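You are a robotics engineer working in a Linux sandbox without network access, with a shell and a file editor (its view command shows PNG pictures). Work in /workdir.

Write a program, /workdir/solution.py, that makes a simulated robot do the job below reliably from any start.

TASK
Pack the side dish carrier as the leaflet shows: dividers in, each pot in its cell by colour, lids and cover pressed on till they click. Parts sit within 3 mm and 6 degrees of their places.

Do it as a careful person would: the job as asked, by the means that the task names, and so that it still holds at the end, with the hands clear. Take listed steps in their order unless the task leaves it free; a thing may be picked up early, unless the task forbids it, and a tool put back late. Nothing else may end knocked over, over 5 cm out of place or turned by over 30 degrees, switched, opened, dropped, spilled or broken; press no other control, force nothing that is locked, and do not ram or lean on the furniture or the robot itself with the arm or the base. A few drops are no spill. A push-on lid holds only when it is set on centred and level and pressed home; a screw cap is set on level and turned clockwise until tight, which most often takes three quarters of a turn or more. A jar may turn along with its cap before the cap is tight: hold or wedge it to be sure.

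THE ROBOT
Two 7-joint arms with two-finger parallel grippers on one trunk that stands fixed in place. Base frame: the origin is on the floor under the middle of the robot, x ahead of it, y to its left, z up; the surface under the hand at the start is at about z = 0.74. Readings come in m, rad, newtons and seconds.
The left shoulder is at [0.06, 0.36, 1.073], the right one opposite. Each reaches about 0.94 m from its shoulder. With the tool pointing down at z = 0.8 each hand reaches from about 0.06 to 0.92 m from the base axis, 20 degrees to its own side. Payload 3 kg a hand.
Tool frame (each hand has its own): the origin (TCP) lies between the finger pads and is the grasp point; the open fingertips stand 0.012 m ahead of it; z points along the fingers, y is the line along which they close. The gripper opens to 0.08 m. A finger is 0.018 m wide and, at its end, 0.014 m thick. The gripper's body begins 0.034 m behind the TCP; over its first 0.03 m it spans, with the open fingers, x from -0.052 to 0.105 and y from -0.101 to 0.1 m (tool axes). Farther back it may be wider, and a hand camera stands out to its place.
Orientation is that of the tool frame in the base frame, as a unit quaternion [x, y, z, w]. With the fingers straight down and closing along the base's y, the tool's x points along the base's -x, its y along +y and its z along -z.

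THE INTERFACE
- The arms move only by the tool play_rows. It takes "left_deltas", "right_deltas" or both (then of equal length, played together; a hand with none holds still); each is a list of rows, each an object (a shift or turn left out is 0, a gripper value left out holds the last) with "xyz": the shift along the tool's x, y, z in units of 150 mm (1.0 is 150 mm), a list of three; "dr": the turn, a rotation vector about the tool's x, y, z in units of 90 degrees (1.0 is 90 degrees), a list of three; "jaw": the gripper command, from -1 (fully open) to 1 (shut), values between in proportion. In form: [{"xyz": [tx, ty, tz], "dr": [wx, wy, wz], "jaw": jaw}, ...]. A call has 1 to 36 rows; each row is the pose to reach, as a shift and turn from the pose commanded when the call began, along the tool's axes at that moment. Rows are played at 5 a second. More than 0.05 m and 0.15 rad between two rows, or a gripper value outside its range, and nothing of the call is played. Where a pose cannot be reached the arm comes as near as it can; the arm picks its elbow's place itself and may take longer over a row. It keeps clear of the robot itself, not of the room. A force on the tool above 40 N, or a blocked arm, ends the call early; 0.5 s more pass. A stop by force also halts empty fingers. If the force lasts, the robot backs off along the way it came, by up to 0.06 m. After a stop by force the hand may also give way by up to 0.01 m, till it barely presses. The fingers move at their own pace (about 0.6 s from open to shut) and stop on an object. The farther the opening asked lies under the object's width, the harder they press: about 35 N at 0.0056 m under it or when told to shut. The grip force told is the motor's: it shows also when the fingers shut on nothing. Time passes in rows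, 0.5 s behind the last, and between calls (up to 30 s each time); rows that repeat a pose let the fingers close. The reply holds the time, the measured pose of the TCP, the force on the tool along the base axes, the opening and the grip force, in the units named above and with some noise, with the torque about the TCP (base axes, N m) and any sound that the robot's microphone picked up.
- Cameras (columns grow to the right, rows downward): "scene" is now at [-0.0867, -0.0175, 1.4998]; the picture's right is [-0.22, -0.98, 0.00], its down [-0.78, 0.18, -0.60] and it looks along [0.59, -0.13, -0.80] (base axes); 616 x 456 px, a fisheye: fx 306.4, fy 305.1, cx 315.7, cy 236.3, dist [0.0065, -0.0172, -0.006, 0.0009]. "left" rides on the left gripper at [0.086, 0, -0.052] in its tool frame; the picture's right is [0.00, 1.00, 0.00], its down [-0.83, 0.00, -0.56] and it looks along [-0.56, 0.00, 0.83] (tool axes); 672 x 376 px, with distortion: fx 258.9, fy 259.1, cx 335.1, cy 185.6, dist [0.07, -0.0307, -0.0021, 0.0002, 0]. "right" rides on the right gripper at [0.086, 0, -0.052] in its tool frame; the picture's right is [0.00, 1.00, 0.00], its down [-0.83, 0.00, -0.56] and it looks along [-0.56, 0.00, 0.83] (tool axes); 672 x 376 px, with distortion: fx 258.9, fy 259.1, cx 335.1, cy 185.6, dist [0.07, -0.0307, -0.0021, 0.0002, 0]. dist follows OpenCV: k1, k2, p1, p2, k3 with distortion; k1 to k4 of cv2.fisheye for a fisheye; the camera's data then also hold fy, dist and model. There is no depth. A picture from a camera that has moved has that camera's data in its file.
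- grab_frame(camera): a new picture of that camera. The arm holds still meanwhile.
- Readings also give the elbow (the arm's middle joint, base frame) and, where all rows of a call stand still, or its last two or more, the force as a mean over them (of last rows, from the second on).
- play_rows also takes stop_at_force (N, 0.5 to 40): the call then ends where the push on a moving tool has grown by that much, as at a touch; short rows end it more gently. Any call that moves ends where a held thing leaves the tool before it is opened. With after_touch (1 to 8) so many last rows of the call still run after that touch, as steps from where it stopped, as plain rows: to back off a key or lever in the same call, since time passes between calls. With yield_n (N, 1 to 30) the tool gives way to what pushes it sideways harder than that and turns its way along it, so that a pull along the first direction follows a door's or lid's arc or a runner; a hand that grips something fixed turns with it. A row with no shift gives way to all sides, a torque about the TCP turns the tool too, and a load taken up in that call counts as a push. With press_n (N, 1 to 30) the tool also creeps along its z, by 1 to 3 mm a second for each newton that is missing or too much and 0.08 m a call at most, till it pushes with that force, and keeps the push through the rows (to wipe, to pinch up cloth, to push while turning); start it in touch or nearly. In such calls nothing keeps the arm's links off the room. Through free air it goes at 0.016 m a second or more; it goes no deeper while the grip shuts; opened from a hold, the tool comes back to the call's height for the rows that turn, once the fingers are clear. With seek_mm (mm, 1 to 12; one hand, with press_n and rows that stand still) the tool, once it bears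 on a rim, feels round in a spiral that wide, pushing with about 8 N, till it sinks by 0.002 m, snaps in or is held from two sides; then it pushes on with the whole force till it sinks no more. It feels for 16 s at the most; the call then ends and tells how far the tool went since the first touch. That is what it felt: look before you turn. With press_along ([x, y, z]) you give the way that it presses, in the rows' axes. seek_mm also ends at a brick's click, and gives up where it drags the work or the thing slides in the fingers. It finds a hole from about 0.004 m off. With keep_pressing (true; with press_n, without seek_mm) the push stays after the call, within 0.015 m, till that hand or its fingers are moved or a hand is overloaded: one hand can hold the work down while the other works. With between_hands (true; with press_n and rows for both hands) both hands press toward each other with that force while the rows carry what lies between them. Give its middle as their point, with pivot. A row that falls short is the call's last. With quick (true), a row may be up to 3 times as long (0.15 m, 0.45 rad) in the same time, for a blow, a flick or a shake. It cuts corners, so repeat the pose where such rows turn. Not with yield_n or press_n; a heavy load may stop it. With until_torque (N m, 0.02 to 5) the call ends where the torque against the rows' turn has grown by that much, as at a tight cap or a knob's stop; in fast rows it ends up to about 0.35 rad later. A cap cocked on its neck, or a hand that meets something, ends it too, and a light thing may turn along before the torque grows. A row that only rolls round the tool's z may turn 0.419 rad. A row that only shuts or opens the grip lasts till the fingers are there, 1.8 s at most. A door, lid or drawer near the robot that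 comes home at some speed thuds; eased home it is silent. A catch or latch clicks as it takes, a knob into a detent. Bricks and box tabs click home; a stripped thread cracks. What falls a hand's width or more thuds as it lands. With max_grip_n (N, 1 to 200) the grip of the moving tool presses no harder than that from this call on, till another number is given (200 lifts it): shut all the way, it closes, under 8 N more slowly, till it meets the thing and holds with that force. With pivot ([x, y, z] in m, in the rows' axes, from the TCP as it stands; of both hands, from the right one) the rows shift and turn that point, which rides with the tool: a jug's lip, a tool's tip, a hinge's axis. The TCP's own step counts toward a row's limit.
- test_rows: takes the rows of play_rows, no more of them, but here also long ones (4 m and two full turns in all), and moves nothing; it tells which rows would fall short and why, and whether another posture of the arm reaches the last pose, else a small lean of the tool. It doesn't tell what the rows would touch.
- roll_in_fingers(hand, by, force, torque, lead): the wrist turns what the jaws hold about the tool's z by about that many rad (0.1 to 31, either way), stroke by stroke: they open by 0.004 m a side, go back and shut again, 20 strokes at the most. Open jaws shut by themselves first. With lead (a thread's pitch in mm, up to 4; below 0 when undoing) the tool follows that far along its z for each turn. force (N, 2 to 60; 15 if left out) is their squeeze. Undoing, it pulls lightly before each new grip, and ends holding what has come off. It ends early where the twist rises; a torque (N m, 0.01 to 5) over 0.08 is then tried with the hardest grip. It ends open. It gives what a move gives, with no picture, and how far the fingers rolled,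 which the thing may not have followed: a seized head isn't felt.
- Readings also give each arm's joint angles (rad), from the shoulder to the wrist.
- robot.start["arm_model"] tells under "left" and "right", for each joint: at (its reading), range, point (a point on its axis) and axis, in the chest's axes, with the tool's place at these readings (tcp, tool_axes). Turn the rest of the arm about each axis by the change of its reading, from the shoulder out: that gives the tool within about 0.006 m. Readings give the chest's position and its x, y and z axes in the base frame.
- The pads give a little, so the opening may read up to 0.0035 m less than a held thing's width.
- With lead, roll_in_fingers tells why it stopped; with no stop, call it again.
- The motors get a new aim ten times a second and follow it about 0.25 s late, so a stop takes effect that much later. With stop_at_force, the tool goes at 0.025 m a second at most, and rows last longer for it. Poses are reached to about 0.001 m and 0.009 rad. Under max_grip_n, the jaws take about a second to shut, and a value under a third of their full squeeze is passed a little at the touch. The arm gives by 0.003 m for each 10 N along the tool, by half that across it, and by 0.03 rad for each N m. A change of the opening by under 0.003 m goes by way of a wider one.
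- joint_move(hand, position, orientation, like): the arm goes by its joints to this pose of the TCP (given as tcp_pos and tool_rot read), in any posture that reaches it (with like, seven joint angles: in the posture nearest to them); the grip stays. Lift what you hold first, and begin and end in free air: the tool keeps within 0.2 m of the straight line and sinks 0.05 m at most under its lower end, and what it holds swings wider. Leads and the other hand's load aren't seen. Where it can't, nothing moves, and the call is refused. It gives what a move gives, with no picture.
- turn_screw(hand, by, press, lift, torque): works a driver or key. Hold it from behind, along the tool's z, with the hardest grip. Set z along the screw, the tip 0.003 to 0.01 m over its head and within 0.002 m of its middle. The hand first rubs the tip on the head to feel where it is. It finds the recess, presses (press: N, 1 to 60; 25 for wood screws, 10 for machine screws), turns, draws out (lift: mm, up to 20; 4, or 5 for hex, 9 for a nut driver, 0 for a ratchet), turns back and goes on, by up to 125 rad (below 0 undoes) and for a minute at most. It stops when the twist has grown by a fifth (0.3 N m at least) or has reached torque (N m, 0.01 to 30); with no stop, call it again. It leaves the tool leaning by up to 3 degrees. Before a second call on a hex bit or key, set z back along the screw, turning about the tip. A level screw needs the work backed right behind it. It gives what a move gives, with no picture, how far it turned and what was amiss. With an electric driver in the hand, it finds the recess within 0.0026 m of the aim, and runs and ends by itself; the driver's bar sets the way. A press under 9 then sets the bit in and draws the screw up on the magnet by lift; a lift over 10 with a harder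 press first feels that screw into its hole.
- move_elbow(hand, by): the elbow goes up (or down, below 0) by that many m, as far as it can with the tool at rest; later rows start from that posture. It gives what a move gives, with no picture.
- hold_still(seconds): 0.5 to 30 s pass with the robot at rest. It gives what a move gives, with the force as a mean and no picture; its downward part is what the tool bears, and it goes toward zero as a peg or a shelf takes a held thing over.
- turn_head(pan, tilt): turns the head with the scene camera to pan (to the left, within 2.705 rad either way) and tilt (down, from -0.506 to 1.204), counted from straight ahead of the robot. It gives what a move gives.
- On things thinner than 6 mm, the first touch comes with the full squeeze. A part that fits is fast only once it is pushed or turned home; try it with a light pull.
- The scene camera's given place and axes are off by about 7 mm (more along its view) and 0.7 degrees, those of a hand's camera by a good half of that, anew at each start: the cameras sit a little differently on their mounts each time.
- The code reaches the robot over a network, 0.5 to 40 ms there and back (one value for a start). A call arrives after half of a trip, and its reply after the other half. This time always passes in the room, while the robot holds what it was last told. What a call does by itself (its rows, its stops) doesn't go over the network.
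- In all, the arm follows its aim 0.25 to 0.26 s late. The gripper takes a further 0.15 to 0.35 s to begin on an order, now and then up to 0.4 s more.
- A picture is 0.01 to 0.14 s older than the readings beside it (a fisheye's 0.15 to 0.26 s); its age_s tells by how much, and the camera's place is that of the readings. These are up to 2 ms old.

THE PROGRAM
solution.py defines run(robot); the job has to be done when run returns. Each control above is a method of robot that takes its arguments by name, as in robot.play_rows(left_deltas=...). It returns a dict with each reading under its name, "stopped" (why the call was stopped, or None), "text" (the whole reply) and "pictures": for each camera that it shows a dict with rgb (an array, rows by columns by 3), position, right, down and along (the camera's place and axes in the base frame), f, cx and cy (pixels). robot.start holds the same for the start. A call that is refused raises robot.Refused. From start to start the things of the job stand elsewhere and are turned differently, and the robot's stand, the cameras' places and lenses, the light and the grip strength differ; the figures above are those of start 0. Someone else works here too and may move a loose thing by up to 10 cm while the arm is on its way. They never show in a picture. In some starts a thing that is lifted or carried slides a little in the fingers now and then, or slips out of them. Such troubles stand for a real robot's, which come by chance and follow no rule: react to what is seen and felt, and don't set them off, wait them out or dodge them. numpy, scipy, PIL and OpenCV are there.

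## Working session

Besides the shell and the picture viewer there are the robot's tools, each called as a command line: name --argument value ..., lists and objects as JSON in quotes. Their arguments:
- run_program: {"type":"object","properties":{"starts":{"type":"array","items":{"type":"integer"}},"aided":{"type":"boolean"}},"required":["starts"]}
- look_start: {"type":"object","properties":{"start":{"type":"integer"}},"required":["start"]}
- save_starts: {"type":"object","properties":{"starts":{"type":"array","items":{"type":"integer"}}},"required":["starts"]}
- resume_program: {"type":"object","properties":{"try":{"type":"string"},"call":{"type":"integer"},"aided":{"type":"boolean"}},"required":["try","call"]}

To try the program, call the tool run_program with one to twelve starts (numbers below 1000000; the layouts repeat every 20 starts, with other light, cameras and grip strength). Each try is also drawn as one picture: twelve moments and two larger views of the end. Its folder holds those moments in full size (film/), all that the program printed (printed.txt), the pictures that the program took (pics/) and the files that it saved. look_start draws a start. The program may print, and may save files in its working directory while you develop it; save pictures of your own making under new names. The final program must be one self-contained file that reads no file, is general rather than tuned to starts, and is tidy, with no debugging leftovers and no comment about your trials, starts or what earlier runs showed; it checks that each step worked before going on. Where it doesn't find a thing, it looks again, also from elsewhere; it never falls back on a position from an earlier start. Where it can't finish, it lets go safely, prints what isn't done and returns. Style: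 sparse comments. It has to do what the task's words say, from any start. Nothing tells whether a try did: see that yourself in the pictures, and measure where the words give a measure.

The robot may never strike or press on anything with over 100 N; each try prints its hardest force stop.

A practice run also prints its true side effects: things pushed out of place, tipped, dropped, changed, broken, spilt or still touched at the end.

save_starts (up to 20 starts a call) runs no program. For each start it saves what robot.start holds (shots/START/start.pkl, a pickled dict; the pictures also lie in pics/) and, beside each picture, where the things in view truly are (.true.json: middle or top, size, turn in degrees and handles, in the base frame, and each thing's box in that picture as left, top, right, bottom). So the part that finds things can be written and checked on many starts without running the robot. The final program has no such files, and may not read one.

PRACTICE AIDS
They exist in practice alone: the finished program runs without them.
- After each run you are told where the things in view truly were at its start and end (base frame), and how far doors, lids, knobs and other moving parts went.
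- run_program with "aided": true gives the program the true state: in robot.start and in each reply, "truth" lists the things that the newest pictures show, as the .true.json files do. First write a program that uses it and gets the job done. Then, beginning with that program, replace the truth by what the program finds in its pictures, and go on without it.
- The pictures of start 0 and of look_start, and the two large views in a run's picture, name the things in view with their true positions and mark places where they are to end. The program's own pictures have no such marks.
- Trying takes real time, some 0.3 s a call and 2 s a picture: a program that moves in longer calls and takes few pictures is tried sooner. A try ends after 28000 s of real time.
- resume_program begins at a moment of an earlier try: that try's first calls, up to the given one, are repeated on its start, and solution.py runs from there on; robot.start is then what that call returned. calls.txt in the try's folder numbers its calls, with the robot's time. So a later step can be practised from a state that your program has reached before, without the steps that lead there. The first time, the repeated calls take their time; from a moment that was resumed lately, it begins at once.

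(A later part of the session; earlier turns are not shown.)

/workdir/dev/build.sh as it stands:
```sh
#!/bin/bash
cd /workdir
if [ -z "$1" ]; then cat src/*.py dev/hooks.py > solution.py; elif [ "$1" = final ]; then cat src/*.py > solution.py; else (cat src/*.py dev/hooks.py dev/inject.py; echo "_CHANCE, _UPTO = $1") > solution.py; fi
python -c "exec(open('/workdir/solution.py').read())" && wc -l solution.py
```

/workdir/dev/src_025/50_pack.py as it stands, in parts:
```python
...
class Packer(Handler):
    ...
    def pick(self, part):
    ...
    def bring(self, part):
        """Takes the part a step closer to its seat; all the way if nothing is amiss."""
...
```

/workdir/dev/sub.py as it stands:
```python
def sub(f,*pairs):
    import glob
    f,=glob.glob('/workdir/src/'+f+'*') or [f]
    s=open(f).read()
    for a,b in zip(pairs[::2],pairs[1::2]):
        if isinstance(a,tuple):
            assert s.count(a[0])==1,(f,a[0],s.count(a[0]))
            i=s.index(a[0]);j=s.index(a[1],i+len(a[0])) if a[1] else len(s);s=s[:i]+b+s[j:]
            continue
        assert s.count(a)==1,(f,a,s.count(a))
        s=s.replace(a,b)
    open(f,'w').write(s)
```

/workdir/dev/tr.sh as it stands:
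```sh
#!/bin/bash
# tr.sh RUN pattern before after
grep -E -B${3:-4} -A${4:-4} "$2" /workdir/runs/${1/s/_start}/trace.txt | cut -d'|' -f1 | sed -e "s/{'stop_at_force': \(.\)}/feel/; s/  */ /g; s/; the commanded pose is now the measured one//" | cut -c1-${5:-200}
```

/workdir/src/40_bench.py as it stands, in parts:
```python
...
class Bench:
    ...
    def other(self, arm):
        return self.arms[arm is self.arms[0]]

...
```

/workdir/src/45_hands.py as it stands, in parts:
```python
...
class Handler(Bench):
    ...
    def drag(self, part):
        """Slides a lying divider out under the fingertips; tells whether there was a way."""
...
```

View /workdir/dev/m.png

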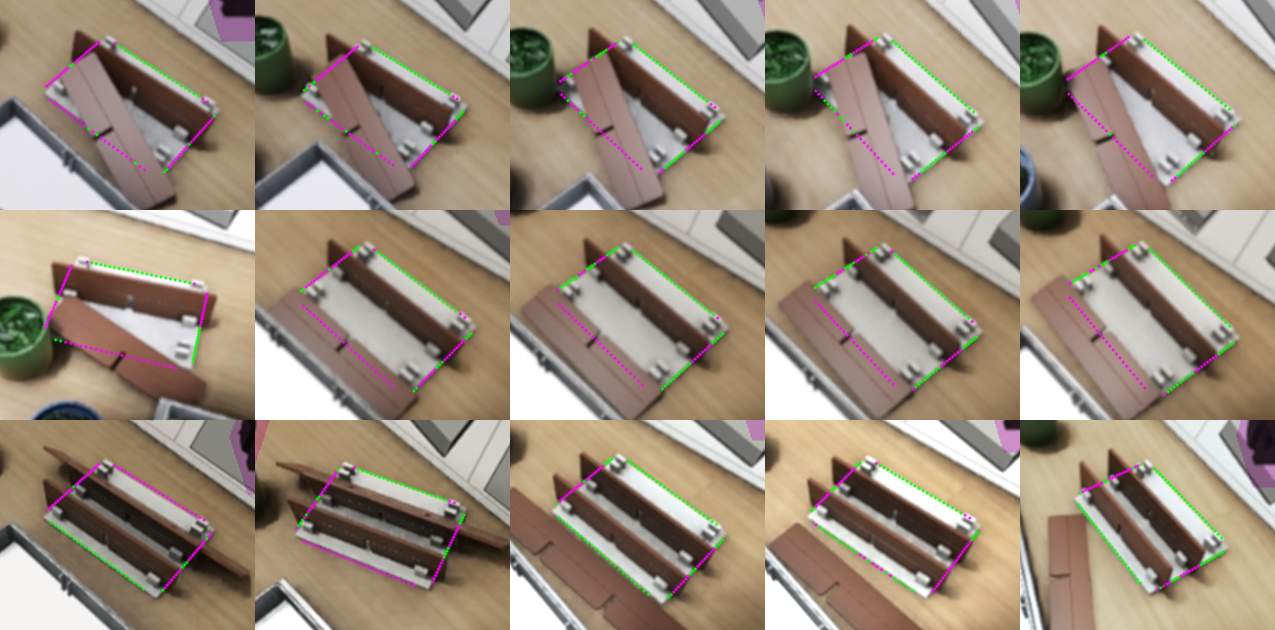

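```bash
cd /workdir/dev; python - <<'E'
from sub import sub
sub('40','if score > 0.6 and self.rack.offset_from','if score > 0.42 and self.rack.offset_from')
sub('50',('        """Drags a fallen divider out, or else','        gaps = {other'),'''        """Packs a fallen divider's twin or drags the divider out; else takes away the closest pot or lid."""
        if part.fallen and part in self.dividers:
            for twin in [other for other in self.dividers if other.undisturbed and self.dividers[0].done]:
                with suppress(HemmedIn):
                    self.pick(twin)
                    part.missed, part.failed_grasps = True, []
                    return self.bring(twin)
            if self.drag(part):
                self.pan.missed = True
                return
''','self.setbacks) > 16','self.setbacks) > 24')
E
cat mock.py; cat inject.py; ./tr.sh 025s71 'left short' 0 0 160 | head -30
```

```text
"""control flow and planning on a logged state, with perfect perception: RUN:first_picture:name"""
from off import *
class Robot:
    class Refused(Exception): pass
    def __init__(s,S): s.start=S;s.r={k:v for k,v in S.items()};s.r['stopped']=None;s.log=False
    def play_rows(s,**k):
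        h='left' if 'left_deltas' in k else 'right';rows=k[h+'_deltas'];r=s.r=dict(s.r);assert len(rows)<=36
        a=[x for x in P.arms if x.name==h][0];last=Pose()
        for w in rows:
            q=Pose(np.array(w['xyz'])*.15,turn(np.array(w['dr'])*np.pi/2));d=last.inverse()@q;last=q
            assert length(d.p)<.05 and length(turn_vector(d.R))<.15
            if 'jaw' in w: r[h+'_gripper_width']=a.grasp.width-.0005 if w['jaw']==1 else (1-w['jaw'])*.04
        p=a.aim@last;r[h+'_tcp_pos']=p.p;r[h+'_tool_rot']=Rotation.from_matrix(p.R).as_quat();r['heard']='snap' if 'press_n' in k else ''
        if s.log and len(rows)>4: print('   ',h[0],len(rows),p.p*1000,'z',p.R[:,2],'x',p.R[:,0])
        return r
    def test_rows(s,**k): assert len(list(k.values())[0])<=36;return dict(text='')
for a in sys.argv[1:]:
    run,i,name=a.split(':');name=name.replace('_',' ');i=int(i)
    if name[0]=='L': name=f'lid of the {name[1:]} pot'
    V=load(run.replace('s','_start'))[0];vs=[V[i+k] for k in range(3)];S0=state(V[13]);S=state(vs[0])
    R=Robot(pickle.load(open(f"../runs/{run.replace('s','_start')}/start.pkl",'rb')));P=Packer(R)
    for t in P.things:
        if t.name in S: t.found_at(S[t.name].pose);t.done=vs[0].entry[5][t.name][2] not in(None,'fallen')
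    P.spots=[S0[t.name].pose.p for t in P.parts[3:]]
    D=[S0[d.name].pose for d in P.dividers];P.rack.pose=Pose(np.mean([d.p for d in D],0),D[0].R).at_height(TABLE)
    t,=[t for t in P.things if t.name==name];t.missed=True;t.done=False
    pose=[P.search_fallen(t,vs,np.mean([v.pose@(.29*UP) for v in vs],0)[:2])]
    def find(self,x):
        if x is t:
            if not pose: print('   released at tilt',np.degrees(x.pose.tilt).round())
            x.fallen=bool(pose);x.ride_with(None);x.pose=pose.pop() if pose else upright(x.pose.p).at_height(TABLE)
        x.missed=False
    Bench.find=find;Arm.look=lambda s:vs[0];Bench.track=Bench.seems_gone=Bench.notice_changes=lambda *a,**k:False;Packer.check_grip=lambda *a:True
    def slide(s,way):
        d=way[0].inverse()@way[-1];print('   slide',d.p*1000,round(d.yaw,2));pose.append(way[-1]@way[0].inverse()@t.pose)
    Arm.slide=slide
    print(a);R.log=len(sys.argv)<3
    for k in range(6):
        t0=time.time()
        try: [P.find(x) for x in P.things if x.missed and x.holder not in P.arms];P.bring(t);g=P.busy.grasp or Grasp(0,0,0,0);print(f'  {P.busy.name} cost {g.cost:.1f} makeshift {g.makeshift} {g.pose and (g.pose.p*1000)} open {g.opening:.3f} done {t.done} {time.time()-t0:.0f}s')
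        except (Lost,Trouble) as e: print('  ',repr(e),f'{time.time()-t0:.0f}s');break
        if t.done: break

# ---- fault injection
_R = [None]; _ARMED = [False]; _HIT = set()
_place, _play3, _pack, _survey = Packer.place, Arm.play, Packer.pack, Packer.survey
def _place2(self, arm, part):
    _ARMED[0] = part not in _HIT and _R[0].random() < _CHANCE.get(type(part).__name__, 0)
    _HIT.add(part)
    return _place(self, arm, part)
def _play4(self, poses, opening=None, **o):
    if _ARMED[0] and self.held:
        _ARMED[0] = False
        k = int(_R[0].integers(int((len(poses) - 3) * _LATE), max(1, len(poses) - 3))); poses = poses[:k + 4]
        rows = self.rows(poses); rows[k]['jaw'] = float(1 - (self.held.width + 0.007) / 0.04)
        self.rows = lambda p: rows
        trace('INJECT', self.held.name, 'row', k, poses[k].p)
        _play3(self, poses); del self.rows
        self.jaws(0)
        return False
    return _play3(self, poses, opening, **o)
def _pack2(self):
    _R[0] = np.random.default_rng(7 + int(self.arms[0].robot.start['pictures']['left']['rgb'].sum()))
    _survey(self); Packer.survey = lambda s: None
    self.parts = self.parts[:_UPTO]
    for _ in range(4):
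        try:
            return _pack(self)
        except Lost as e:
            part = next((p for p in self.parts if p.name in str(e)), None) or next(p for p in self.parts if not p.done)
            print('SKIP', part.name, e)
            self.retire(self.busy); self.parts.remove(part)
Packer.place, Arm.play, Packer.pack = _place2, _play4, _pack2
SEARCH_SPOTS = SEARCH_SPOTS[:2]
_LATE = 0
detect left short divider True 0.00->0.96 at [ 0.72 -0.138 0.745] y1.684 moved 1080.9 1s
--
PLAN left short divider right cost 1.5 [-18. 0. 36.] [0. 0. 0.] open 0.013 makeshift False yaw 0.00 0s
--
track left short divider None 0.93->0.93 fit 0.94 [-0.6 -0.2 0. ] [ 0 0 -2] at [ 0.72 -0.138 0.745] y1.684 moved 0.0 0s
--
gone? left short divider False sight 0.75 share 0.92
--
PRINT Trying again: the left short divider has left the fingers.
--
detect left short divider False 0.07->0.07 at [ 0.6641 -0.1414 0.7991] y0.830 moved 0.0 2s
FALLEN left short divider True pics [21, 22, 23] s 1.00 at [ 0.7128 -0.1492 0.7562] 3s
--
PLAN left short divider left cost 9.7 [62.5 13. 17. ] [-0. 2.22 2.22] open 0.050 makeshift True yaw 0.00 0s
--
PRINT Trying again: the hand met something on its way down to the left short divider.
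--
detect left short divider False 0.99->0.99 at [ 0.6982 -0.144 0.7492] y1.561 moved 0.0 1s
FALLEN left short divider True pics [27, 28, 29] s 0.99 at [ 0.7128 -0.1492 0.7559] 3s
--
detect left short divider False 0.04->0.04 at [ 0.6983 -0.1441 0.7487] y1.573 moved 0.0 2s
--
FALLEN left short divider True pics [33, 34, 35] s 1.00 at [ 0.7063 -0.0858 0.7562] 3s
--
detect left short divider False 0.15->0.15 at [ 0.6918 -0.0808 0.7489] y-1.578 moved 0.0 2s
--
FALLEN left short divider True pics [39, 40, 41] s 0.99 at [ 0.7133 -0.0532 0.756 ] 3s
PLAN left short divider right cost 13.3 [23.8 0. 24. ] [-0.9 0. 0. ] open 0.042 makeshift False yaw 0.00 0s
--
PRINT Trying again: the hand met something on its way down to the left short divider.
```

```bash
cd /workdir/dev; ./tr.sh 025s71 'met something' 8 2 220 | head -14; python mock.py 025s71:27:left_short_divider 025s71:21:left_short_divider; cat hooks.py | head -60
```

```text
 #67 t133.1 r n13 [ 0.7044 -0.182 0.9547] y2.35 e[-0.1 0.4 0.1] [ 4 -4 -1] F[0.6, -0.4, 0.3] w0.08 
 #68 picture 23 right
detect left short divider False 0.07->0.07 at [ 0.6641 -0.1414 0.7991] y0.830 moved 0.0 2s
FALLEN left short divider True pics [21, 22, 23] s 1.00 at [ 0.7128 -0.1492 0.7562] 3s
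 #69 t140.9 r n14 [ 0.3706 -0.5502 1.0398] y0.70 e[ 0.6 -0.2 -0.2] [-1 -3 0] F[-0.7, 0.1, -1.5] w0.08 
PLAN left short divider left cost 9.7 [62.5 13. 17. ] [-0. 2.22 2.22] open 0.050 makeshift True yaw 0.00 0s
 #71 t145.4 l n19 [ 0.7041 -0.088 0.8188] y-1.90 e[ 1.2 1.3 -2.1] [-1 3 6] F[-0.5, -0.2, 0.0] w0.0497 
 #72 t148.1 l n13 [ 0.7204 -0.0895 0.787 ] y-1.90 e[-5.7 0.1 14.8] [-1 3 6] F[-0.1, -0.3, 1.5] w0.0497 feel TOUCH 
PRINT Trying again: the hand met something on its way down to the left short divider.
 #73 t149.4 l n4 [ 0.7201 -0.0892 0.8173] y-1.90 e[-0.3 0.3 0.3] [-2 2 5] F[0.6, 0.3, -0.5] w0.0497 
 #74 t152.5 l n12 [ 0.6336 -0.186 0.9618] y3.10 e[ 0.5 -0. 0.8] [ 0 1 -1] F[0.2, 0.3, 0.3] w0.08 
--
 #120 picture 41 right
detect left short divider False 0.15->0.15 at [ 0.6918 -0.0808 0.7489] y-1.578 moved 0.0 2s
025s71:27:left_short_divider
  right cost 0.0 makeshift False [-27.5   0.   32. ] open 0.040 done False 1s
  right cost 0.0 makeshift False [-27.5   0.   32. ] open 0.040 done True 0s
025s71:21:left_short_divider
  right cost 0.0 makeshift False [-27.5   0.   32. ] open 0.040 done False 1s
  right cost 0.0 makeshift False [-27.5   0.   32. ] open 0.040 done True 0s


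# ---- development hooks
import pickle as _pk, time as _time, builtins as _bi
_LOG = []
_TR = open('trace.txt', 'w')
_P = []
def trace(*a):
    _bi.print(*a, file=_TR, flush=True)
def print(*a):
    trace('PRINT', *a); _bi.print(*a)
np.set_printoptions(suppress=True, linewidth=200, precision=4)
def _mm(v): return np.round(np.array(v) * 1000, 1)
_play, _look = Arm.play, Arm.look
_N = [0]
def _play2(self, poses, opening=None, **o):
    try:
        return _play(self, poses, opening, **o)
    finally:
        t, g, r = self.pose, poses[-1], self.reply
        extra = {k: v for k, v in r.items() if k not in self.robot.start and 'allow' not in k and 'mean force' not in k and not k.startswith('stopped in')}
        st = r['stopped'] or ''
        trace(f"  #{_N[0]} t{r['clock']} {self.name[0]} n{len(poses)} {t.p} y{t.yaw:.2f} e{_mm(t.p-g.p)} {np.round(turn_vector(t.R@g.R.T)*1000).astype(int)} F{r[self.name+'_wrist_force']} w{self.opening}",
              {k: v for k, v in o.items() if k != 'press_along'} or '', 'TOUCH' if 'as much as was asked' in st else st, extra or '', '|', r[self.name+'_joint angles'])
def _state():
    return {t.name: (t.pose.p, t.pose.R, getattr(t.holder, 'name', None)) for t in _P[0].known} if _P else {}
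def _look2(self):
    v = _look(self)
    trace(f'  #{_N[0]} picture {len(_LOG)} {self.name}')
    pic = dict(v.picture); pic['rgb'] = cv2.imencode('.png', pic['rgb'])[1]
    _LOG.append((self.name, pic, {k: x for k, x in self.robot.last.items() if k != 'pictures'}, f'#{_N[0]}', (self.camera.mount.p, self.camera.mount.R), _state(), self.robot.truth))
    v.index = len(_LOG) - 1
    return v
Arm.play, Arm.look = _play2, _look2
class _Spy:
    def __init__(s, r): s._r = r; s.start = s.last = r.start; s.Refused = r.Refused; s.truth = None
    def __getattr__(s, n):
        def f(**k):
            r = getattr(s._r, n)(**k); _N[0] += 1
            if n == 'grab_frame': s.truth = r.get('truth')
            elif 'clock' in r: s.last = r
            return r
        return f
_NAMES = dict(red='kimchi', green='spinach', yellow='radish', black='black', white='sprout', blue='seaweed')
def _true(t):
    key = 'lid' if isinstance(t, Lid) else _NAMES[t.colour] if isinstance(t, Pot) else 'short' if 'short' in t.name else t.name
    return sorted([x for x in _P[0].arms[0].robot.truth or [] if key in x['name']], key=lambda x: length(t.pose @ t.middle - x['centre']))
def _err(t):
    return ''.join(f"err{_mm(t.pose @ (t.solids[-1][4] / 2 * UP) - x['centre'])} tilt {np.degrees(t.pose.tilt):.0f}/{x.get('tilt')}" for x in _true(t)[:1])
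def _wrap(cls, name):
    f = getattr(cls, name)
    def g(self, thing, views, *a, **k):
        p0, t0 = thing.pose, _time.process_time()
        oth = [] if name == 'check_grip' else self.known
        s0 = support(views, thing, oth, .25) if thing.found else 0
        ex = ''
        if name != 'detect':
            s, p = best_fit(views, thing, oth, [p0], thing.grip_slack if name == 'check_grip' else thing.level_slack, .25)
            if p: ex = f'fit {s:.2f} {_mm((p@thing.grip.p-p0@thing.grip.p)@(p0.R if name == "check_grip" else np.eye(3)))} {_mm(turn_vector(p0.R.T@p.R)).round().astype(int)}'
        r = f(self, thing, views, *a, **k)
```

```bash
cd /workdir/dev; ./build.sh "{'Divider': 1.0}, 3; _LATE = 0"; cat ev.sh
```

```text
1801 solution.py
#!/bin/bash
for d in /workdir/runs/$1*; do echo == $(basename $d); grep -E 'INJECT|FALLEN|PLAN.*True|PRINT|no reach' $d/trace.txt | grep -v 'has left the\|packed' | sed 's/ divider//; s/lid of the/lid/; s/ pot//; s/  */ /g; s/PRINT Trying again/!/; s/ row.*//; s/ at \[[^]]*\]//; s/ open.*//; s/pics \[\([0-9]*\)[^]]*\]/@\1/' | uniq -w 12 | cut -c1-130; done
```

run_program --starts '[11,19,18,10,2,5,13,16]' --aided true

```text
start 11: the program ran to its end; ended at 370 s after 182 calls; force stops 0; side effects: none; picture: runs/026_start11/film.png
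truly, at the start (base frame, m): carrier pan middle [0.605, -0.184, 0.753], turned -88.0 degrees; long divider middle [0.779, -0.131, 0.762], turned -83.0 degrees; short divider middle [0.72, -0.138, 0.762], turned -83.0 degrees; short divider middle [0.75, -0.135, 0.762], turned -83.0 degrees; kimchi pot middle [0.5, 0.201, 0.763], turned -142.0 degrees; spinach pot middle [0.689, 0.022, 0.763], turned -76.0 degrees; pickled radish pot middle [0.612, 0.119, 0.763], turned -147.0 degrees; black bean pot middle [0.51, 0.0, 0.763], turned -176.0 degrees; bean sprout pot middle [0.635, 0.25, 0.763], turned -167.0 degrees; seaweed pot middle [0.606, -0.028, 0.763], turned 83.0 degrees; pot lid middle [0.475, -0.078, 0.751], turned 90.0 degrees; pot lid middle [0.458, -0.172, 0.751], turned 112.0 degrees; pot lid middle [0.454, -0.298, 0.751], turned 75.0 degrees; pot lid middle [0.535, -0.345, 0.751], turned 90.0 degrees; pot lid middle [0.61, -0.34, 0.751], turned 91.0 degrees; pot lid middle [0.764, -0.344, 0.751], turned 89.0 degrees
truly, at the end (base frame, m): carrier pan middle [0.605, -0.184, 0.753], turned -88.0 degrees; long divider middle [0.605, -0.184, 0.761], turned -88.0 degrees; short divider middle [0.604, -0.15, 0.761], turned -178.0 degrees; short divider middle [0.607, -0.218, 0.761], turned -178.0 degrees; kimchi pot middle [0.5, 0.201, 0.763], turned -142.0 degrees; spinach pot middle [0.689, 0.022, 0.763], turned -76.0 degrees; pickled radish pot middle [0.612, 0.119, 0.763], turned -147.0 degrees; black bean pot middle [0.51, 0.0, 0.763], turned -176.0 degrees; bean sprout pot middle [0.635, 0.25, 0.763], turned -167.0 degrees; seaweed pot middle [0.606, -0.028, 0.763], turned 83.0 degrees; pot lid middle [0.475, -0.078, 0.751], turned 90.0 degrees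; pot lid middle [0.458, -0.172, 0.751], turned 112.0 degrees; pot lid middle [0.454, -0.298, 0.751], turned 75.0 degrees; pot lid middle [0.535, -0.345, 0.751], turned 90.0 degrees; pot lid middle [0.61, -0.34, 0.751], turned 91.0 degrees; pot lid middle [0.764, -0.344, 0.751], turned 89.0 degrees
Trying again: the long divider has left the fingers.
Trying again: the left short divider has left the fingers.
Trying again: the right short divider has left the fingers.
The carrier is packed.

start 19: the program ran to its end; ended at 400 s after 199 calls; force stops 0; side effects: none; picture: runs/026_start19/film.png
truly, at the start (base frame, m): carrier pan middle [0.609, -0.136, 0.753], turned -88.0 degrees; long divider middle [0.782, -0.146, 0.762], turned -93.0 degrees; short divider middle [0.722, -0.142, 0.762], turned -93.0 degrees; short divider middle [0.752, -0.144, 0.762], turned -93.0 degrees; kimchi pot middle [0.532, 0.176, 0.763], turned 71.0 degrees; spinach pot middle [0.769, 0.041, 0.763], turned -112.0 degrees; pickled radish pot middle [0.631, 0.244, 0.763], turned -61.0 degrees; black bean pot middle [0.466, 0.075, 0.763], turned 121.0 degrees; bean sprout pot middle [0.761, 0.162, 0.763], turned 154.0 degrees; seaweed pot middle [0.679, 0.036, 0.763], turned 129.0 degrees; pot lid middle [0.481, -0.031, 0.751], turned 82.0 degrees; pot lid middle [0.427, -0.117, 0.751], turned 111.0 degrees; pot lid middle [0.441, -0.233, 0.751], turned 17.0 degrees; pot lid middle [0.511, -0.333, 0.751], turned 111.0 degrees; pot lid middle [0.61, -0.306, 0.751], turned 65.0 degrees; pot lid middle [0.765, -0.323, 0.751], turned 176.0 degrees
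truly, at the end (base frame, m): carrier pan middle [0.611, -0.126, 0.753], turned -87.0 degrees; long divider middle [0.612, -0.126, 0.761], turned -87.0 degrees; short divider middle [0.61, -0.093, 0.761], turned -177.0 degrees; short divider middle [0.614, -0.16, 0.761], turned 3.0 degrees; kimchi pot middle [0.532, 0.176, 0.763], turned 71.0 degrees; spinach pot middle [0.769, 0.041, 0.763], turned -112.0 degrees; pickled radish pot middle [0.631, 0.244, 0.763], turned -61.0 degrees; black bean pot middle [0.466, 0.075, 0.763], turned 121.0 degrees; bean sprout pot middle [0.761, 0.162, 0.763], turned 154.0 degrees; seaweed pot middle [0.679, 0.036, 0.763], turned 129.0 degrees; pot lid middle [0.481, -0.031, 0.751], turned 82.0 degrees; pot lid middle [0.427, -0.117, 0.751], turned 111.0 degrees; pot lid middle [0.441, -0.233, 0.751], turned 17.0 degrees; pot lid middle [0.511, -0.333, 0.751], turned 111.0 degrees; pot lid middle [0.61, -0.306, 0.751], turned 65.0 degrees; pot lid middle [0.765, -0.323, 0.751], turned 176.0 degrees
Trying again: the long divider has left the fingers.
Trying again: the left arm did not arrive (out of reach).
The long divider sits 10 mm off in the fingers.
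Trying again: the left short divider has left the fingers.
Trying again: the right short divider has left the fingers.
The right short divider sits 6 mm off in the fingers.
The carrier is packed.

start 18: the program ran to its end; ended at 703 s after 342 calls; force stops 0; side effects: none; picture: runs/026_start18/film.png
truly, at the start (base frame, m): carrier pan middle [0.593, -0.12, 0.753], turned -92.0 degrees; long divider middle [0.809, -0.104, 0.762], turned -91.0 degrees; short divider middle [0.749, -0.103, 0.762], turned -91.0 degrees; short divider middle [0.779, -0.103, 0.762], turned -91.0 degrees; kimchi pot middle [0.5, 0.206, 0.763], turned -113.0 degrees; spinach pot middle [0.746, 0.035, 0.763], turned 68.0 degrees; pickled radish pot middle [0.577, 0.287, 0.763], turned 77.0 degrees; black bean pot middle [0.507, 0.095, 0.763], turned -176.0 degrees; bean sprout pot middle [0.721, 0.137, 0.763], turned -134.0 degrees; seaweed pot middle [0.644, 0.034, 0.763], turned 2.0 degrees; pot lid middle [0.456, -0.009, 0.751], turned 69.0 degrees; pot lid middle [0.454, -0.133, 0.751], turned 86.0 degrees; pot lid middle [0.458, -0.216, 0.751], turned 99.0 degrees; pot lid middle [0.54, -0.318, 0.751], turned 75.0 degrees; pot lid middle [0.639, -0.316, 0.751], turned 101.0 degrees; pot lid middle [0.746, -0.235, 0.751], turned 119.0 degrees
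truly, at the end (base frame, m): carrier pan middle [0.585, -0.113, 0.753], turned -93.0 degrees; long divider middle [0.585, -0.113, 0.761], turned -92.0 degrees; short divider middle [0.587, -0.079, 0.764], turned -3.0 degrees; short divider middle [0.564, -0.109, 0.745], turned -93.0 degrees; kimchi pot middle [0.5, 0.206, 0.763], turned -113.0 degrees; spinach pot middle [0.746, 0.035, 0.763], turned 68.0 degrees; pickled radish pot middle [0.577, 0.287, 0.763], turned 77.0 degrees; black bean pot middle [0.507, 0.095, 0.763], turned -176.0 degrees; bean sprout pot middle [0.721, 0.137, 0.763], turned -134.0 degrees; seaweed pot middle [0.644, 0.034, 0.763], turned 2.0 degrees; pot lid middle [0.456, -0.009, 0.751], turned 69.0 degrees; pot lid middle [0.454, -0.133, 0.751], turned 86.0 degrees; pot lid middle [0.458, -0.216, 0.751], turned 99.0 degrees; pot lid middle [0.54, -0.318, 0.751], turned 75.0 degrees; pot lid middle [0.639, -0.316, 0.751], turned 101.0 degrees; pot lid middle [0.746, -0.235, 0.751], turned 119.0 degrees
Trying again: the long divider has left the fingers.
The long divider sits 2 mm off in the fingers.
Trying again: the long divider stopped 12 mm over its seat.
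The long divider sits 13 mm off in the fingers.
Trying again: the long divider stopped 12 mm over its seat.
The long divider sits 11 mm off in the fingers.
Trying again: the long divider stopped 12 mm over its seat.
The long divider sits 10 mm off in the fingers.
Trying again: the long divider stopped 11 mm over its seat.
The long divider sits 10 mm off in the fingers.
The long divider has moved.
Trying again: the hand met something on its way down to the long divider.
Trying again: the fingers shut to 5 mm on the long divider.
Trying again: the fingers shut to 5 mm on the long divider.
The long divider sits 3 mm off in the fingers.
Trying again: the long divider stopped 12 mm over its seat.
Trying again: the left short divider has left the fingers.
Trying again: the right short divider is not where it was.
Trying again: the left arm did not arrive (out of reach).
The left short divider sits 4 mm off in the fingers.
SKIP right short divider no hand can get at the right short divider
The carrier is packed.

start 10: the program ran to its end; ended at 447 s after 223 calls; force stops 0; side effects: none; picture: runs/026_start10/film.png
truly, at the start (base frame, m): carrier pan middle [0.611, -0.132, 0.753], turned -86.0 degrees; long divider middle [0.788, -0.126, 0.762], turned -87.0 degrees; short divider middle [0.728, -0.129, 0.762], turned -87.0 degrees; short divider middle [0.758, -0.127, 0.762], turned -87.0 degrees; kimchi pot middle [0.455, 0.122, 0.763], turned -87.0 degrees; spinach pot middle [0.754, 0.086, 0.763], turned -95.0 degrees; pickled radish pot middle [0.573, 0.214, 0.763], turned -96.0 degrees; black bean pot middle [0.54, 0.069, 0.763], turned -60.0 degrees; bean sprout pot middle [0.745, 0.273, 0.763], turned -87.0 degrees; seaweed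 pot middle [0.66, 0.068, 0.763], turned -172.0 degrees; pot lid middle [0.459, -0.026, 0.751], turned 78.0 degrees; pot lid middle [0.445, -0.106, 0.751], turned 89.0 degrees; pot lid middle [0.451, -0.251, 0.751], turned 107.0 degrees; pot lid middle [0.534, -0.303, 0.751], turned 87.0 degrees; pot lid middle [0.623, -0.299, 0.751], turned 74.0 degrees; pot lid middle [0.709, -0.296, 0.751], turned 90.0 degrees
truly, at the end (base frame, m): carrier pan middle [0.611, -0.132, 0.753], turned -86.0 degrees; long divider middle [0.611, -0.132, 0.761], turned -86.0 degrees; short divider middle [0.609, -0.098, 0.761], turned -175.0 degrees; short divider middle [0.614, -0.166, 0.761], turned -176.0 degrees; kimchi pot middle [0.455, 0.122, 0.763], turned -87.0 degrees; spinach pot middle [0.754, 0.086, 0.763], turned -95.0 degrees; pickled radish pot middle [0.573, 0.214, 0.763], turned -96.0 degrees; black bean pot middle [0.54, 0.069, 0.763], turned -60.0 degrees; bean sprout pot middle [0.745, 0.273, 0.763], turned -87.0 degrees; seaweed pot middle [0.66, 0.068, 0.763], turned -172.0 degrees; pot lid middle [0.459, -0.026, 0.751], turned 78.0 degrees; pot lid middle [0.445, -0.106, 0.751], turned 89.0 degrees; pot lid middle [0.451, -0.251, 0.751], turned 107.0 degrees; pot lid middle [0.534, -0.303, 0.751], turned 87.0 degrees; pot lid middle [0.623, -0.299, 0.751], turned 74.0 degrees; pot lid middle [0.7, -0.326, 0.751], turned 76.0 degrees
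Trying again: the long divider has left the fingers.
Trying again: the left short divider has left the fingers.
Trying again: the right short divider has left the fingers.
Trying again: the left arm did not arrive (out of reach).
The right short divider sits 9 mm off in the fingers.
The carrier is packed.

start 2: the program ran to its end; ended at 349 s after 184 calls; force stops 0; side effects: none; picture: runs/026_start2/film.png
truly, at the start (base frame, m): carrier pan middle [0.554, 0.046, 0.753], turned -95.0 degrees; long divider middle [0.754, 0.036, 0.762], turned -69.0 degrees; short divider middle [0.698, 0.015, 0.762], turned -69.0 degrees; short divider middle [0.726, 0.025, 0.762], turned -69.0 degrees; kimchi pot middle [0.412, 0.336, 0.763], turned 58.0 degrees; spinach pot middle [0.751, 0.191, 0.763], turned -177.0 degrees; pickled radish pot middle [0.557, 0.328, 0.763], turned 65.0 degrees; black bean pot middle [0.434, 0.218, 0.763], turned -48.0 degrees; bean sprout pot middle [0.674, 0.346, 0.763], turned -69.0 degrees; seaweed pot middle [0.549, 0.236, 0.763], turned 0.0 degrees; pot lid middle [0.413, 0.129, 0.751], turned 91.0 degrees; pot lid middle [0.415, 0.023, 0.751], turned 20.0 degrees; pot lid middle [0.412, -0.064, 0.751], turned 93.0 degrees; pot lid middle [0.425, -0.158, 0.751], turned 15.0 degrees; pot lid middle [0.535, -0.168, 0.751], turned 117.0 degrees; pot lid middle [0.679, -0.168, 0.751], turned 170.0 degrees
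truly, at the end (base frame, m): carrier pan middle [0.554, 0.046, 0.753], turned -95.0 degrees; long divider middle [0.554, 0.046, 0.761], turned -95.0 degrees; short divider middle [0.557, 0.08, 0.761], turned 175.0 degrees; short divider middle [0.552, 0.012, 0.761], turned -4.0 degrees; kimchi pot middle [0.412, 0.336, 0.763], turned 58.0 degrees; spinach pot middle [0.751, 0.191, 0.763], turned -177.0 degrees; pickled radish pot middle [0.557, 0.328, 0.763], turned 65.0 degrees; black bean pot middle [0.434, 0.218, 0.763], turned -48.0 degrees; bean sprout pot middle [0.674, 0.346, 0.763], turned -69.0 degrees; seaweed pot middle [0.549, 0.236, 0.763], turned 0.0 degrees; pot lid middle [0.413, 0.129, 0.751], turned 91.0 degrees; pot lid middle [0.415, 0.023, 0.751], turned 20.0 degrees; pot lid middle [0.412, -0.064, 0.751], turned 93.0 degrees; pot lid middle [0.425, -0.158, 0.751], turned 15.0 degrees; pot lid middle [0.535, -0.168, 0.751], turned 117.0 degrees; pot lid middle [0.679, -0.168, 0.751], turned 170.0 degrees
Trying again: the long divider has left the fingers.
Trying again: the left short divider has left the fingers.
Trying again: the hand met something on its way down to the left short divider.
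Trying again: the right short divider has left the fingers.
The left short divider sits 12 mm off in the fingers.
The carrier is packed.

start 5: the program ran to its end; ended at 231 s after 132 calls; force stops 0; side effects: none; picture: runs/026_start5/film.png
truly, at the start (base frame, m): carrier pan middle [0.555, -0.07, 0.753], turned -90.0 degrees; long divider middle [0.72, -0.004, 0.762], turned -93.0 degrees; short divider middle [0.66, -0.001, 0.762], turned -93.0 degrees; short divider middle [0.69, -0.002, 0.762], turned -93.0 degrees; kimchi pot middle [0.463, 0.27, 0.763], turned -51.0 degrees; spinach pot middle [0.642, 0.117, 0.763], turned -137.0 degrees; pickled radish pot middle [0.553, 0.223, 0.763], turned -88.0 degrees; black bean pot middle [0.477, 0.162, 0.763], turned -75.0 degrees; bean sprout pot middle [0.65, 0.248, 0.763], turned -76.0 degrees; seaweed pot middle [0.561, 0.079, 0.763], turned 90.0 degrees; pot lid middle [0.42, 0.014, 0.751], turned 47.0 degrees; pot lid middle [0.394, -0.079, 0.751], turned -95.0 degrees; pot lid middle [0.428, -0.167, 0.751], turned -3.0 degrees; pot lid middle [0.44, -0.314, 0.751], turned 112.0 degrees; pot lid middle [0.565, -0.3, 0.751], turned 2.0 degrees; pot lid middle [0.667, -0.238, 0.751], turned -100.0 degrees
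truly, at the end (base frame, m): carrier pan middle [0.555, -0.07, 0.753], turned -90.0 degrees; long divider middle [0.555, -0.07, 0.761], turned -90.0 degrees; short divider middle [0.554, -0.036, 0.761], turned 0.0 degrees; short divider middle [0.554, -0.104, 0.761], turned 0.0 degrees; kimchi pot middle [0.463, 0.27, 0.763], turned -51.0 degrees; spinach pot middle [0.642, 0.117, 0.763], turned -137.0 degrees; pickled radish pot middle [0.553, 0.223, 0.763], turned -88.0 degrees; black bean pot middle [0.477, 0.162, 0.763], turned -75.0 degrees; bean sprout pot middle [0.65, 0.248, 0.763], turned -76.0 degrees; seaweed pot middle [0.561, 0.079, 0.763], turned 90.0 degrees; pot lid middle [0.42, 0.014, 0.751], turned 47.0 degrees; pot lid middle [0.394, -0.079, 0.751], turned -95.0 degrees; pot lid middle [0.428, -0.167, 0.751], turned -3.0 degrees; pot lid middle [0.44, -0.314, 0.751], turned 112.0 degrees; pot lid middle [0.565, -0.3, 0.751], turned 2.0 degrees; pot lid middle [0.667, -0.238, 0.751], turned -100.0 degrees
Trying again: the long divider has left the fingers.
Trying again: the left short divider has left the fingers.
Trying again: the right short divider has left the fingers.
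The carrier is packed.

start 13: the program ran to its end; ended at 367 s after 197 calls; force stops 0; side effects: none; picture: runs/026_start13/film.png
truly, at the start (base frame, m): carrier pan middle [0.447, -0.059, 0.753], turned -81.0 degrees; long divider middle [0.634, -0.048, 0.762], turned -85.0 degrees; short divider middle [0.574, -0.053, 0.762], turned -85.0 degrees; short divider middle [0.604, -0.051, 0.762], turned -85.0 degrees; kimchi pot middle [0.338, 0.242, 0.763], turned 172.0 degrees; spinach pot middle [0.599, 0.125, 0.763], turned 108.0 degrees; pickled radish pot middle [0.436, 0.222, 0.763], turned -105.0 degrees; black bean pot middle [0.315, 0.143, 0.763], turned -78.0 degrees; bean sprout pot middle [0.606, 0.231, 0.763], turned -72.0 degrees; seaweed pot middle [0.445, 0.106, 0.763], turned 95.0 degrees; pot lid middle [0.283, 0.04, 0.751], turned -110.0 degrees; pot lid middle [0.289, -0.049, 0.751], turned 87.0 degrees; pot lid middle [0.294, -0.242, 0.751], turned -152.0 degrees; pot lid middle [0.387, -0.291, 0.751], turned 102.0 degrees; pot lid middle [0.473, -0.255, 0.751], turned 77.0 degrees; pot lid middle [0.593, -0.204, 0.751], turned 94.0 degrees
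truly, at the end (base frame, m): carrier pan middle [0.447, -0.058, 0.753], turned -81.0 degrees; long divider middle [0.447, -0.059, 0.761], turned -81.0 degrees; short divider middle [0.442, -0.025, 0.761], turned -171.0 degrees; short divider middle [0.453, -0.092, 0.761], turned 9.0 degrees; kimchi pot middle [0.338, 0.242, 0.763], turned 172.0 degrees; spinach pot middle [0.599, 0.125, 0.763], turned 108.0 degrees; pickled radish pot middle [0.436, 0.222, 0.763], turned -105.0 degrees; black bean pot middle [0.315, 0.143, 0.763], turned -78.0 degrees; bean sprout pot middle [0.606, 0.231, 0.763], turned -72.0 degrees; seaweed pot middle [0.445, 0.106, 0.763], turned 95.0 degrees; pot lid middle [0.283, 0.04, 0.751], turned -110.0 degrees; pot lid middle [0.289, -0.049, 0.751], turned 87.0 degrees; pot lid middle [0.294, -0.242, 0.751], turned -152.0 degrees; pot lid middle [0.387, -0.291, 0.751], turned 102.0 degrees; pot lid middle [0.473, -0.255, 0.751], turned 77.0 degrees; pot lid middle [0.593, -0.204, 0.751], turned 94.0 degrees
Trying again: the long divider has left the fingers.
Trying again: the left short divider has left the fingers.
Trying again: the hand met something on its way down to the left short divider.
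Trying again: the right short divider has left the fingers.
The carrier is packed.

start 16: the program ran to its end; ended at 316 s after 169 calls; force stops 0; side effects: none; picture: runs/026_start16/film.png
truly, at the start (base frame, m): carrier pan middle [0.605, -0.02, 0.753], turned -90.0 degrees; long divider middle [0.804, -0.066, 0.762], turned -84.0 degrees; short divider middle [0.744, -0.073, 0.762], turned -84.0 degrees; short divider middle [0.774, -0.07, 0.762], turned -84.0 degrees; kimchi pot middle [0.531, 0.366, 0.763], turned 173.0 degrees; spinach pot middle [0.746, 0.103, 0.763], turned 60.0 degrees; pickled radish pot middle [0.722, 0.344, 0.763], turned -23.0 degrees; black bean pot middle [0.498, 0.202, 0.763], turned -122.0 degrees; bean sprout pot middle [0.596, 0.263, 0.763], turned 173.0 degrees; seaweed pot middle [0.644, 0.145, 0.763], turned -12.0 degrees; pot lid middle [0.454, 0.109, 0.751], turned 77.0 degrees; pot lid middle [0.445, -0.025, 0.751], turned 86.0 degrees; pot lid middle [0.44, -0.125, 0.751], turned -151.0 degrees; pot lid middle [0.544, -0.202, 0.751], turned 88.0 degrees; pot lid middle [0.639, -0.183, 0.751], turned 112.0 degrees; pot lid middle [0.732, -0.234, 0.751], turned 88.0 degrees
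truly, at the end (base frame, m): carrier pan middle [0.605, -0.02, 0.753], turned -90.0 degrees; long divider middle [0.605, -0.02, 0.761], turned -90.0 degrees; short divider middle [0.605, 0.014, 0.761], turned -180.0 degrees; short divider middle [0.604, -0.054, 0.761], turned 0.0 degrees; kimchi pot middle [0.531, 0.366, 0.763], turned 173.0 degrees; spinach pot middle [0.746, 0.103, 0.763], turned 60.0 degrees; pickled radish pot middle [0.722, 0.344, 0.763], turned -23.0 degrees; black bean pot middle [0.498, 0.202, 0.763], turned -122.0 degrees; bean sprout pot middle [0.596, 0.263, 0.763], turned 173.0 degrees; seaweed pot middle [0.644, 0.145, 0.763], turned -12.0 degrees; pot lid middle [0.454, 0.109, 0.751], turned 77.0 degrees; pot lid middle [0.445, -0.025, 0.751], turned 86.0 degrees; pot lid middle [0.44, -0.125, 0.751], turned -151.0 degrees; pot lid middle [0.544, -0.202, 0.751], turned 88.0 degrees; pot lid middle [0.639, -0.183, 0.751], turned 112.0 degrees; pot lid middle [0.732, -0.234, 0.751], turned 88.0 degrees
Trying again: the long divider has left the fingers.
Trying again: the left short divider has left the fingers.
Trying again: the right short divider has left the fingers.
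Trying again: the left arm did not arrive (out of reach).
The carrier is packed.
```

```bash
cd /workdir/dev; grep -nE 'INJECT|FALLEN|PLAN|PRINT|check_grip' ../runs/026_start18/trace.txt | sed 's/  */ /g' | cut -c1-200 | head -60
```

```text
49:PLAN long divider right cost 2.7 [ 0. 0. 36.] [-0.16 0. 0. ] open 0.013 makeshift False yaw 0.00 0s
61:INJECT long divider row 5 [ 0.7662 -0.1071 0.8438]
64:PRINT Trying again: the long divider has left the fingers.
75:FALLEN long divider True pics [15, 16, 17] s 1.00 at [ 0.7804 -0.1074 0.7731] err[-0.6 0.6 0.1] tilt 14/14 3s
82:FALLEN long divider True pics [18, 19, 20] s 0.93 at [ 0.7803 -0.1075 0.7739] err[-0.7 0.5 0.9] tilt 14/14 3s
83:PLAN long divider right cost 0.0 [ 0. 0. 32.] [0. 0. 0.] open 0.013 makeshift False yaw 0.00 0s
101:PRINT The long divider sits 2 mm off in the fingers.
102:check_grip long divider False 0.44->0.63 fit 0.63 [ 2.4 -0. -0.3] [0 2 0] at [ 0.594 -0.1169 0.7915] y1.537 moved 2.4 err[-2. 2.1 0.5] tilt 0/3 0s
107:check_grip long divider True 0.71->0.71 fit 0.69 [ 0.6 0. -0.5] [0 4 0] at [ 0.5923 -0.1206 0.834 ] y1.537 moved 0.0 err[-1.7 2.4 1. ] tilt 0/3 0s
111:PRINT Trying again: the long divider stopped 12 mm over its seat.
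119:PRINT The long divider sits 13 mm off in the fingers.
120:check_grip long divider False 0.29->0.63 fit 0.63 [0.5 0. 0.9] [ 0 115 0] at [ 0.5924 -0.123 0.7922] y1.543 moved 12.8 err[-1.6 1.9 1.1] tilt 6/7 0s
125:check_grip long divider True 0.63->0.63 fit 0.61 [ 0.4 0. -0.1] [0 9 0] at [ 0.5923 -0.1201 0.8349] y1.534 moved 0.0 err[-1.7 1.9 0.9] tilt 0/3 0s
129:PRINT Trying again: the long divider stopped 12 mm over its seat.
137:PRINT The long divider sits 11 mm off in the fingers.
138:check_grip long divider False 0.42->0.68 fit 0.68 [ 1.3 -0. -0.4] [ 0 102 0] at [ 0.5916 -0.1209 0.7914] y1.534 moved 10.7 err[-2.2 2.7 0.4] tilt 6/7 0s
143:check_grip long divider True 0.57->0.57 fit 0.59 [ 0.6 -0. -0.2] [0 7 0] at [ 0.5921 -0.1212 0.8344] y1.537 moved 0.0 err[-1.8 1.8 1.4] tilt 0/2 0s
147:PRINT Trying again: the long divider stopped 12 mm over its seat.
155:PRINT The long divider sits 10 mm off in the fingers.
156:check_grip long divider False 0.37->0.58 fit 0.58 [ 0.5 -0. -1.4] [ 0 84 0] at [ 0.5934 -0.122 0.7904] y1.534 moved 10.0 err[-1.5 1.5 -0.7] tilt 5/7 0s
161:check_grip long divider True 0.54->0.54 fit 0.60 [0.1 0. 0.3] [ 0 22 0] at [ 0.5934 -0.1189 0.8343] y1.532 moved 0.0 err[-1.5 2.1 -0.7] tilt 0/3 0s
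165:PRINT Trying again: the long divider stopped 11 mm over its seat.
173:PRINT The long divider sits 10 mm off in the fingers.
174:check_grip long divider False 0.36->0.60 fit 0.60 [ 1.5 0. -9.5] [0 7 0] at [ 0.5927 -0.1184 0.7817] y1.542 moved 10.3 err[ -1.2 3.7 -10.3] tilt 0/7 0s
179:check_grip long divider True 0.56->0.56 fit 0.55 [ 0. -0. -0.6] [ 0 -8 0] at [ 0.5928 -0.1195 0.8331] y1.543 moved 0.0 err[-1.3 3.5 -9.9] tilt 0/7 0s
197:PLAN long divider right cost 0.0 [ 0. 0. 32.] [0. 0. 0.] open 0.013 makeshift False yaw 3.14 0s
202:PRINT The long divider has moved.
203:PLAN long divider right cost 0.0 [ 0. 0. 32.] [0. 0. 0.] open 0.013 makeshift False yaw 0.00 0s
211:PRINT Trying again: the hand met something on its way down to the long divider.
221:FALLEN long divider True pics [50, 51, 52] s 0.87 at [ 0.5964 -0.1241 0.772 ] err[-0.6 0.9 0. ] tilt 7/7 3s
222:PLAN long divider right cost 0.0 [ 0. 0. 32.] [0. 0. 0.] open 0.013 makeshift False yaw 3.14 1s
227:PRINT Trying again: the fingers shut to 5 mm on the long divider.
244:FALLEN long divider True pics [56, 57, 58] s 0.84 at [ 0.5993 -0.1248 0.772 ] err[-0.7 0.2 0. ] tilt 6/7 3s
245:PLAN long divider right cost 0.7 [18. 0. 32.] [0. 0. 0.] open 0.013 makeshift False yaw 0.00 1s
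250:PRINT Trying again: the fingers shut to 5 mm on the long divider.
268:FALLEN long divider True pics [62, 63, 64] s 0.83 at [ 0.5998 -0.1244 0.7717] err[-0.2 0.6 -0.3] tilt 7/7 3s
269:PLAN long divider right cost 0.7 [-18. 0. 32.] [0. 0. 0.] open 0.013 makeshift False yaw 0.00 1s
287:check_grip long divider False 0.46->0.46 fit 0.43 [-2.1 -0. -0.5] [ 0 -37 0] at [ 0.5937 -0.117 0.7912] y1.526 moved 0.0 err[-2.3 0. 0.2] tilt 0/4 0s
292:PRINT The long divider sits 3 mm off in the fingers.
293:check_grip long divider False 0.40->0.64 fit 0.49 [-1. 0. 0.4] [ 0 -2 0] at [ 0.5923 -0.1138 0.8342] y1.526 moved 3.1 err[-1.7 3.1 0.2] tilt 0/4 0s
297:PRINT Trying again: the long divider stopped 12 mm over its seat.
308:FALLEN long divider True pics [72, 73, 74] s 0.89 at [ 0.5907 -0.1172 0.7723] err[-0.3 -0.2 0.3] tilt 9/8 3s
309:PLAN long divider right cost 0.0 [ 0. 0. 32.] [0. 0. 0.] open 0.013 makeshift False yaw 3.14 1s
327:check_grip long divider True 0.88->0.88 fit 0.92 [0.6 0. 0. ] [0 0 0] at [ 0.5942 -0.1172 0.7908] y1.518 moved 0.0 err[ 0.2 -0.1 -0.2] tilt 0/0 0s
339:PLAN left short divider right cost 0.7 [18. 0. 32.] [0. 0. 0.] open 0.013 makeshift False yaw 0.00 0s
352:INJECT left short divider row 3 [ 0.7491 -0.0876 0.8329]
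355:PRINT Trying again: the left short divider has left the fingers.
367:FALLEN left short divider True pics [84, 85, 86] s 1.00 at [ 0.705 -0.117 0.7417] err[-0. 0. 0.7] tilt 87/90 3s
368:PLAN right short divider right cost 0.7 [-18. 0. 32.] [0. 0. 0.] open 0.013 makeshift False yaw 0.00 0s
371:PRINT Trying again: the right short divider is not where it was.
380:FALLEN right short divider False pics [88, 89, 90] s 0.11 at [ 0.7798 -0.103 0.762 ] err[74.8 14. 21. ] tilt 0/90 8s
388:FALLEN right short divider True pics [91, 92, 93] s 1.00 at [ 0.5711 -0.1105 0.7456] err[-0.9 0.5 0.6] tilt 85/90 3s
408:FALLEN left short divider True pics [97, 98, 99] s 0.99 at [ 0.7141 -0.1404 0.7417] err[0.1 0.6 0.7] tilt 84/90 3s
409:PLAN left short divider right cost 9.3 [43.5 13. 17. ] [-0. 2.22 2.22] open 0.050 makeshift True yaw 3.14 0s
425:PLAN UNWIND right [-2.599 0.993 2.166 2.627 -0.794 1.325 -0.593] [ 0.225 -0.73 -0.735 2.663 -0.515 1.119 -0.826] None [-0.3 0.3 0.5]
428:PRINT Trying again: the left arm did not arrive (out of reach).
432:PLAN UNWIND left [ 0.859 -1.442 -1.082 2.566 -1.082 1.717 -0.351] [ 0.506 -0.932 -0.951 2.625 -0.752 1.279 -0.634] None [0.2 0. 0.4]
447:PRINT The left short divider sits 4 mm off in the fingers.
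448:check_grip left short divider False 0.56->0.73 fit 0.73 [ 0.7 0. -2.5] [ 0 31 0] at [ 0.594 -0.0816 0.7899] y-0.048 moved 4.5 err[ 0.5 0.5 -0.1] tilt 2/2 0s
453:check_grip left short divider True 0.79->0.79 fit 0.78 [-0.1 -0. 0. ] [0 7 0] at [ 0.5955 -0.0821 0.8329] y-0.048 moved 0.0 err[-0.4 -0.1 -0.1] tilt 0/1 0s
```

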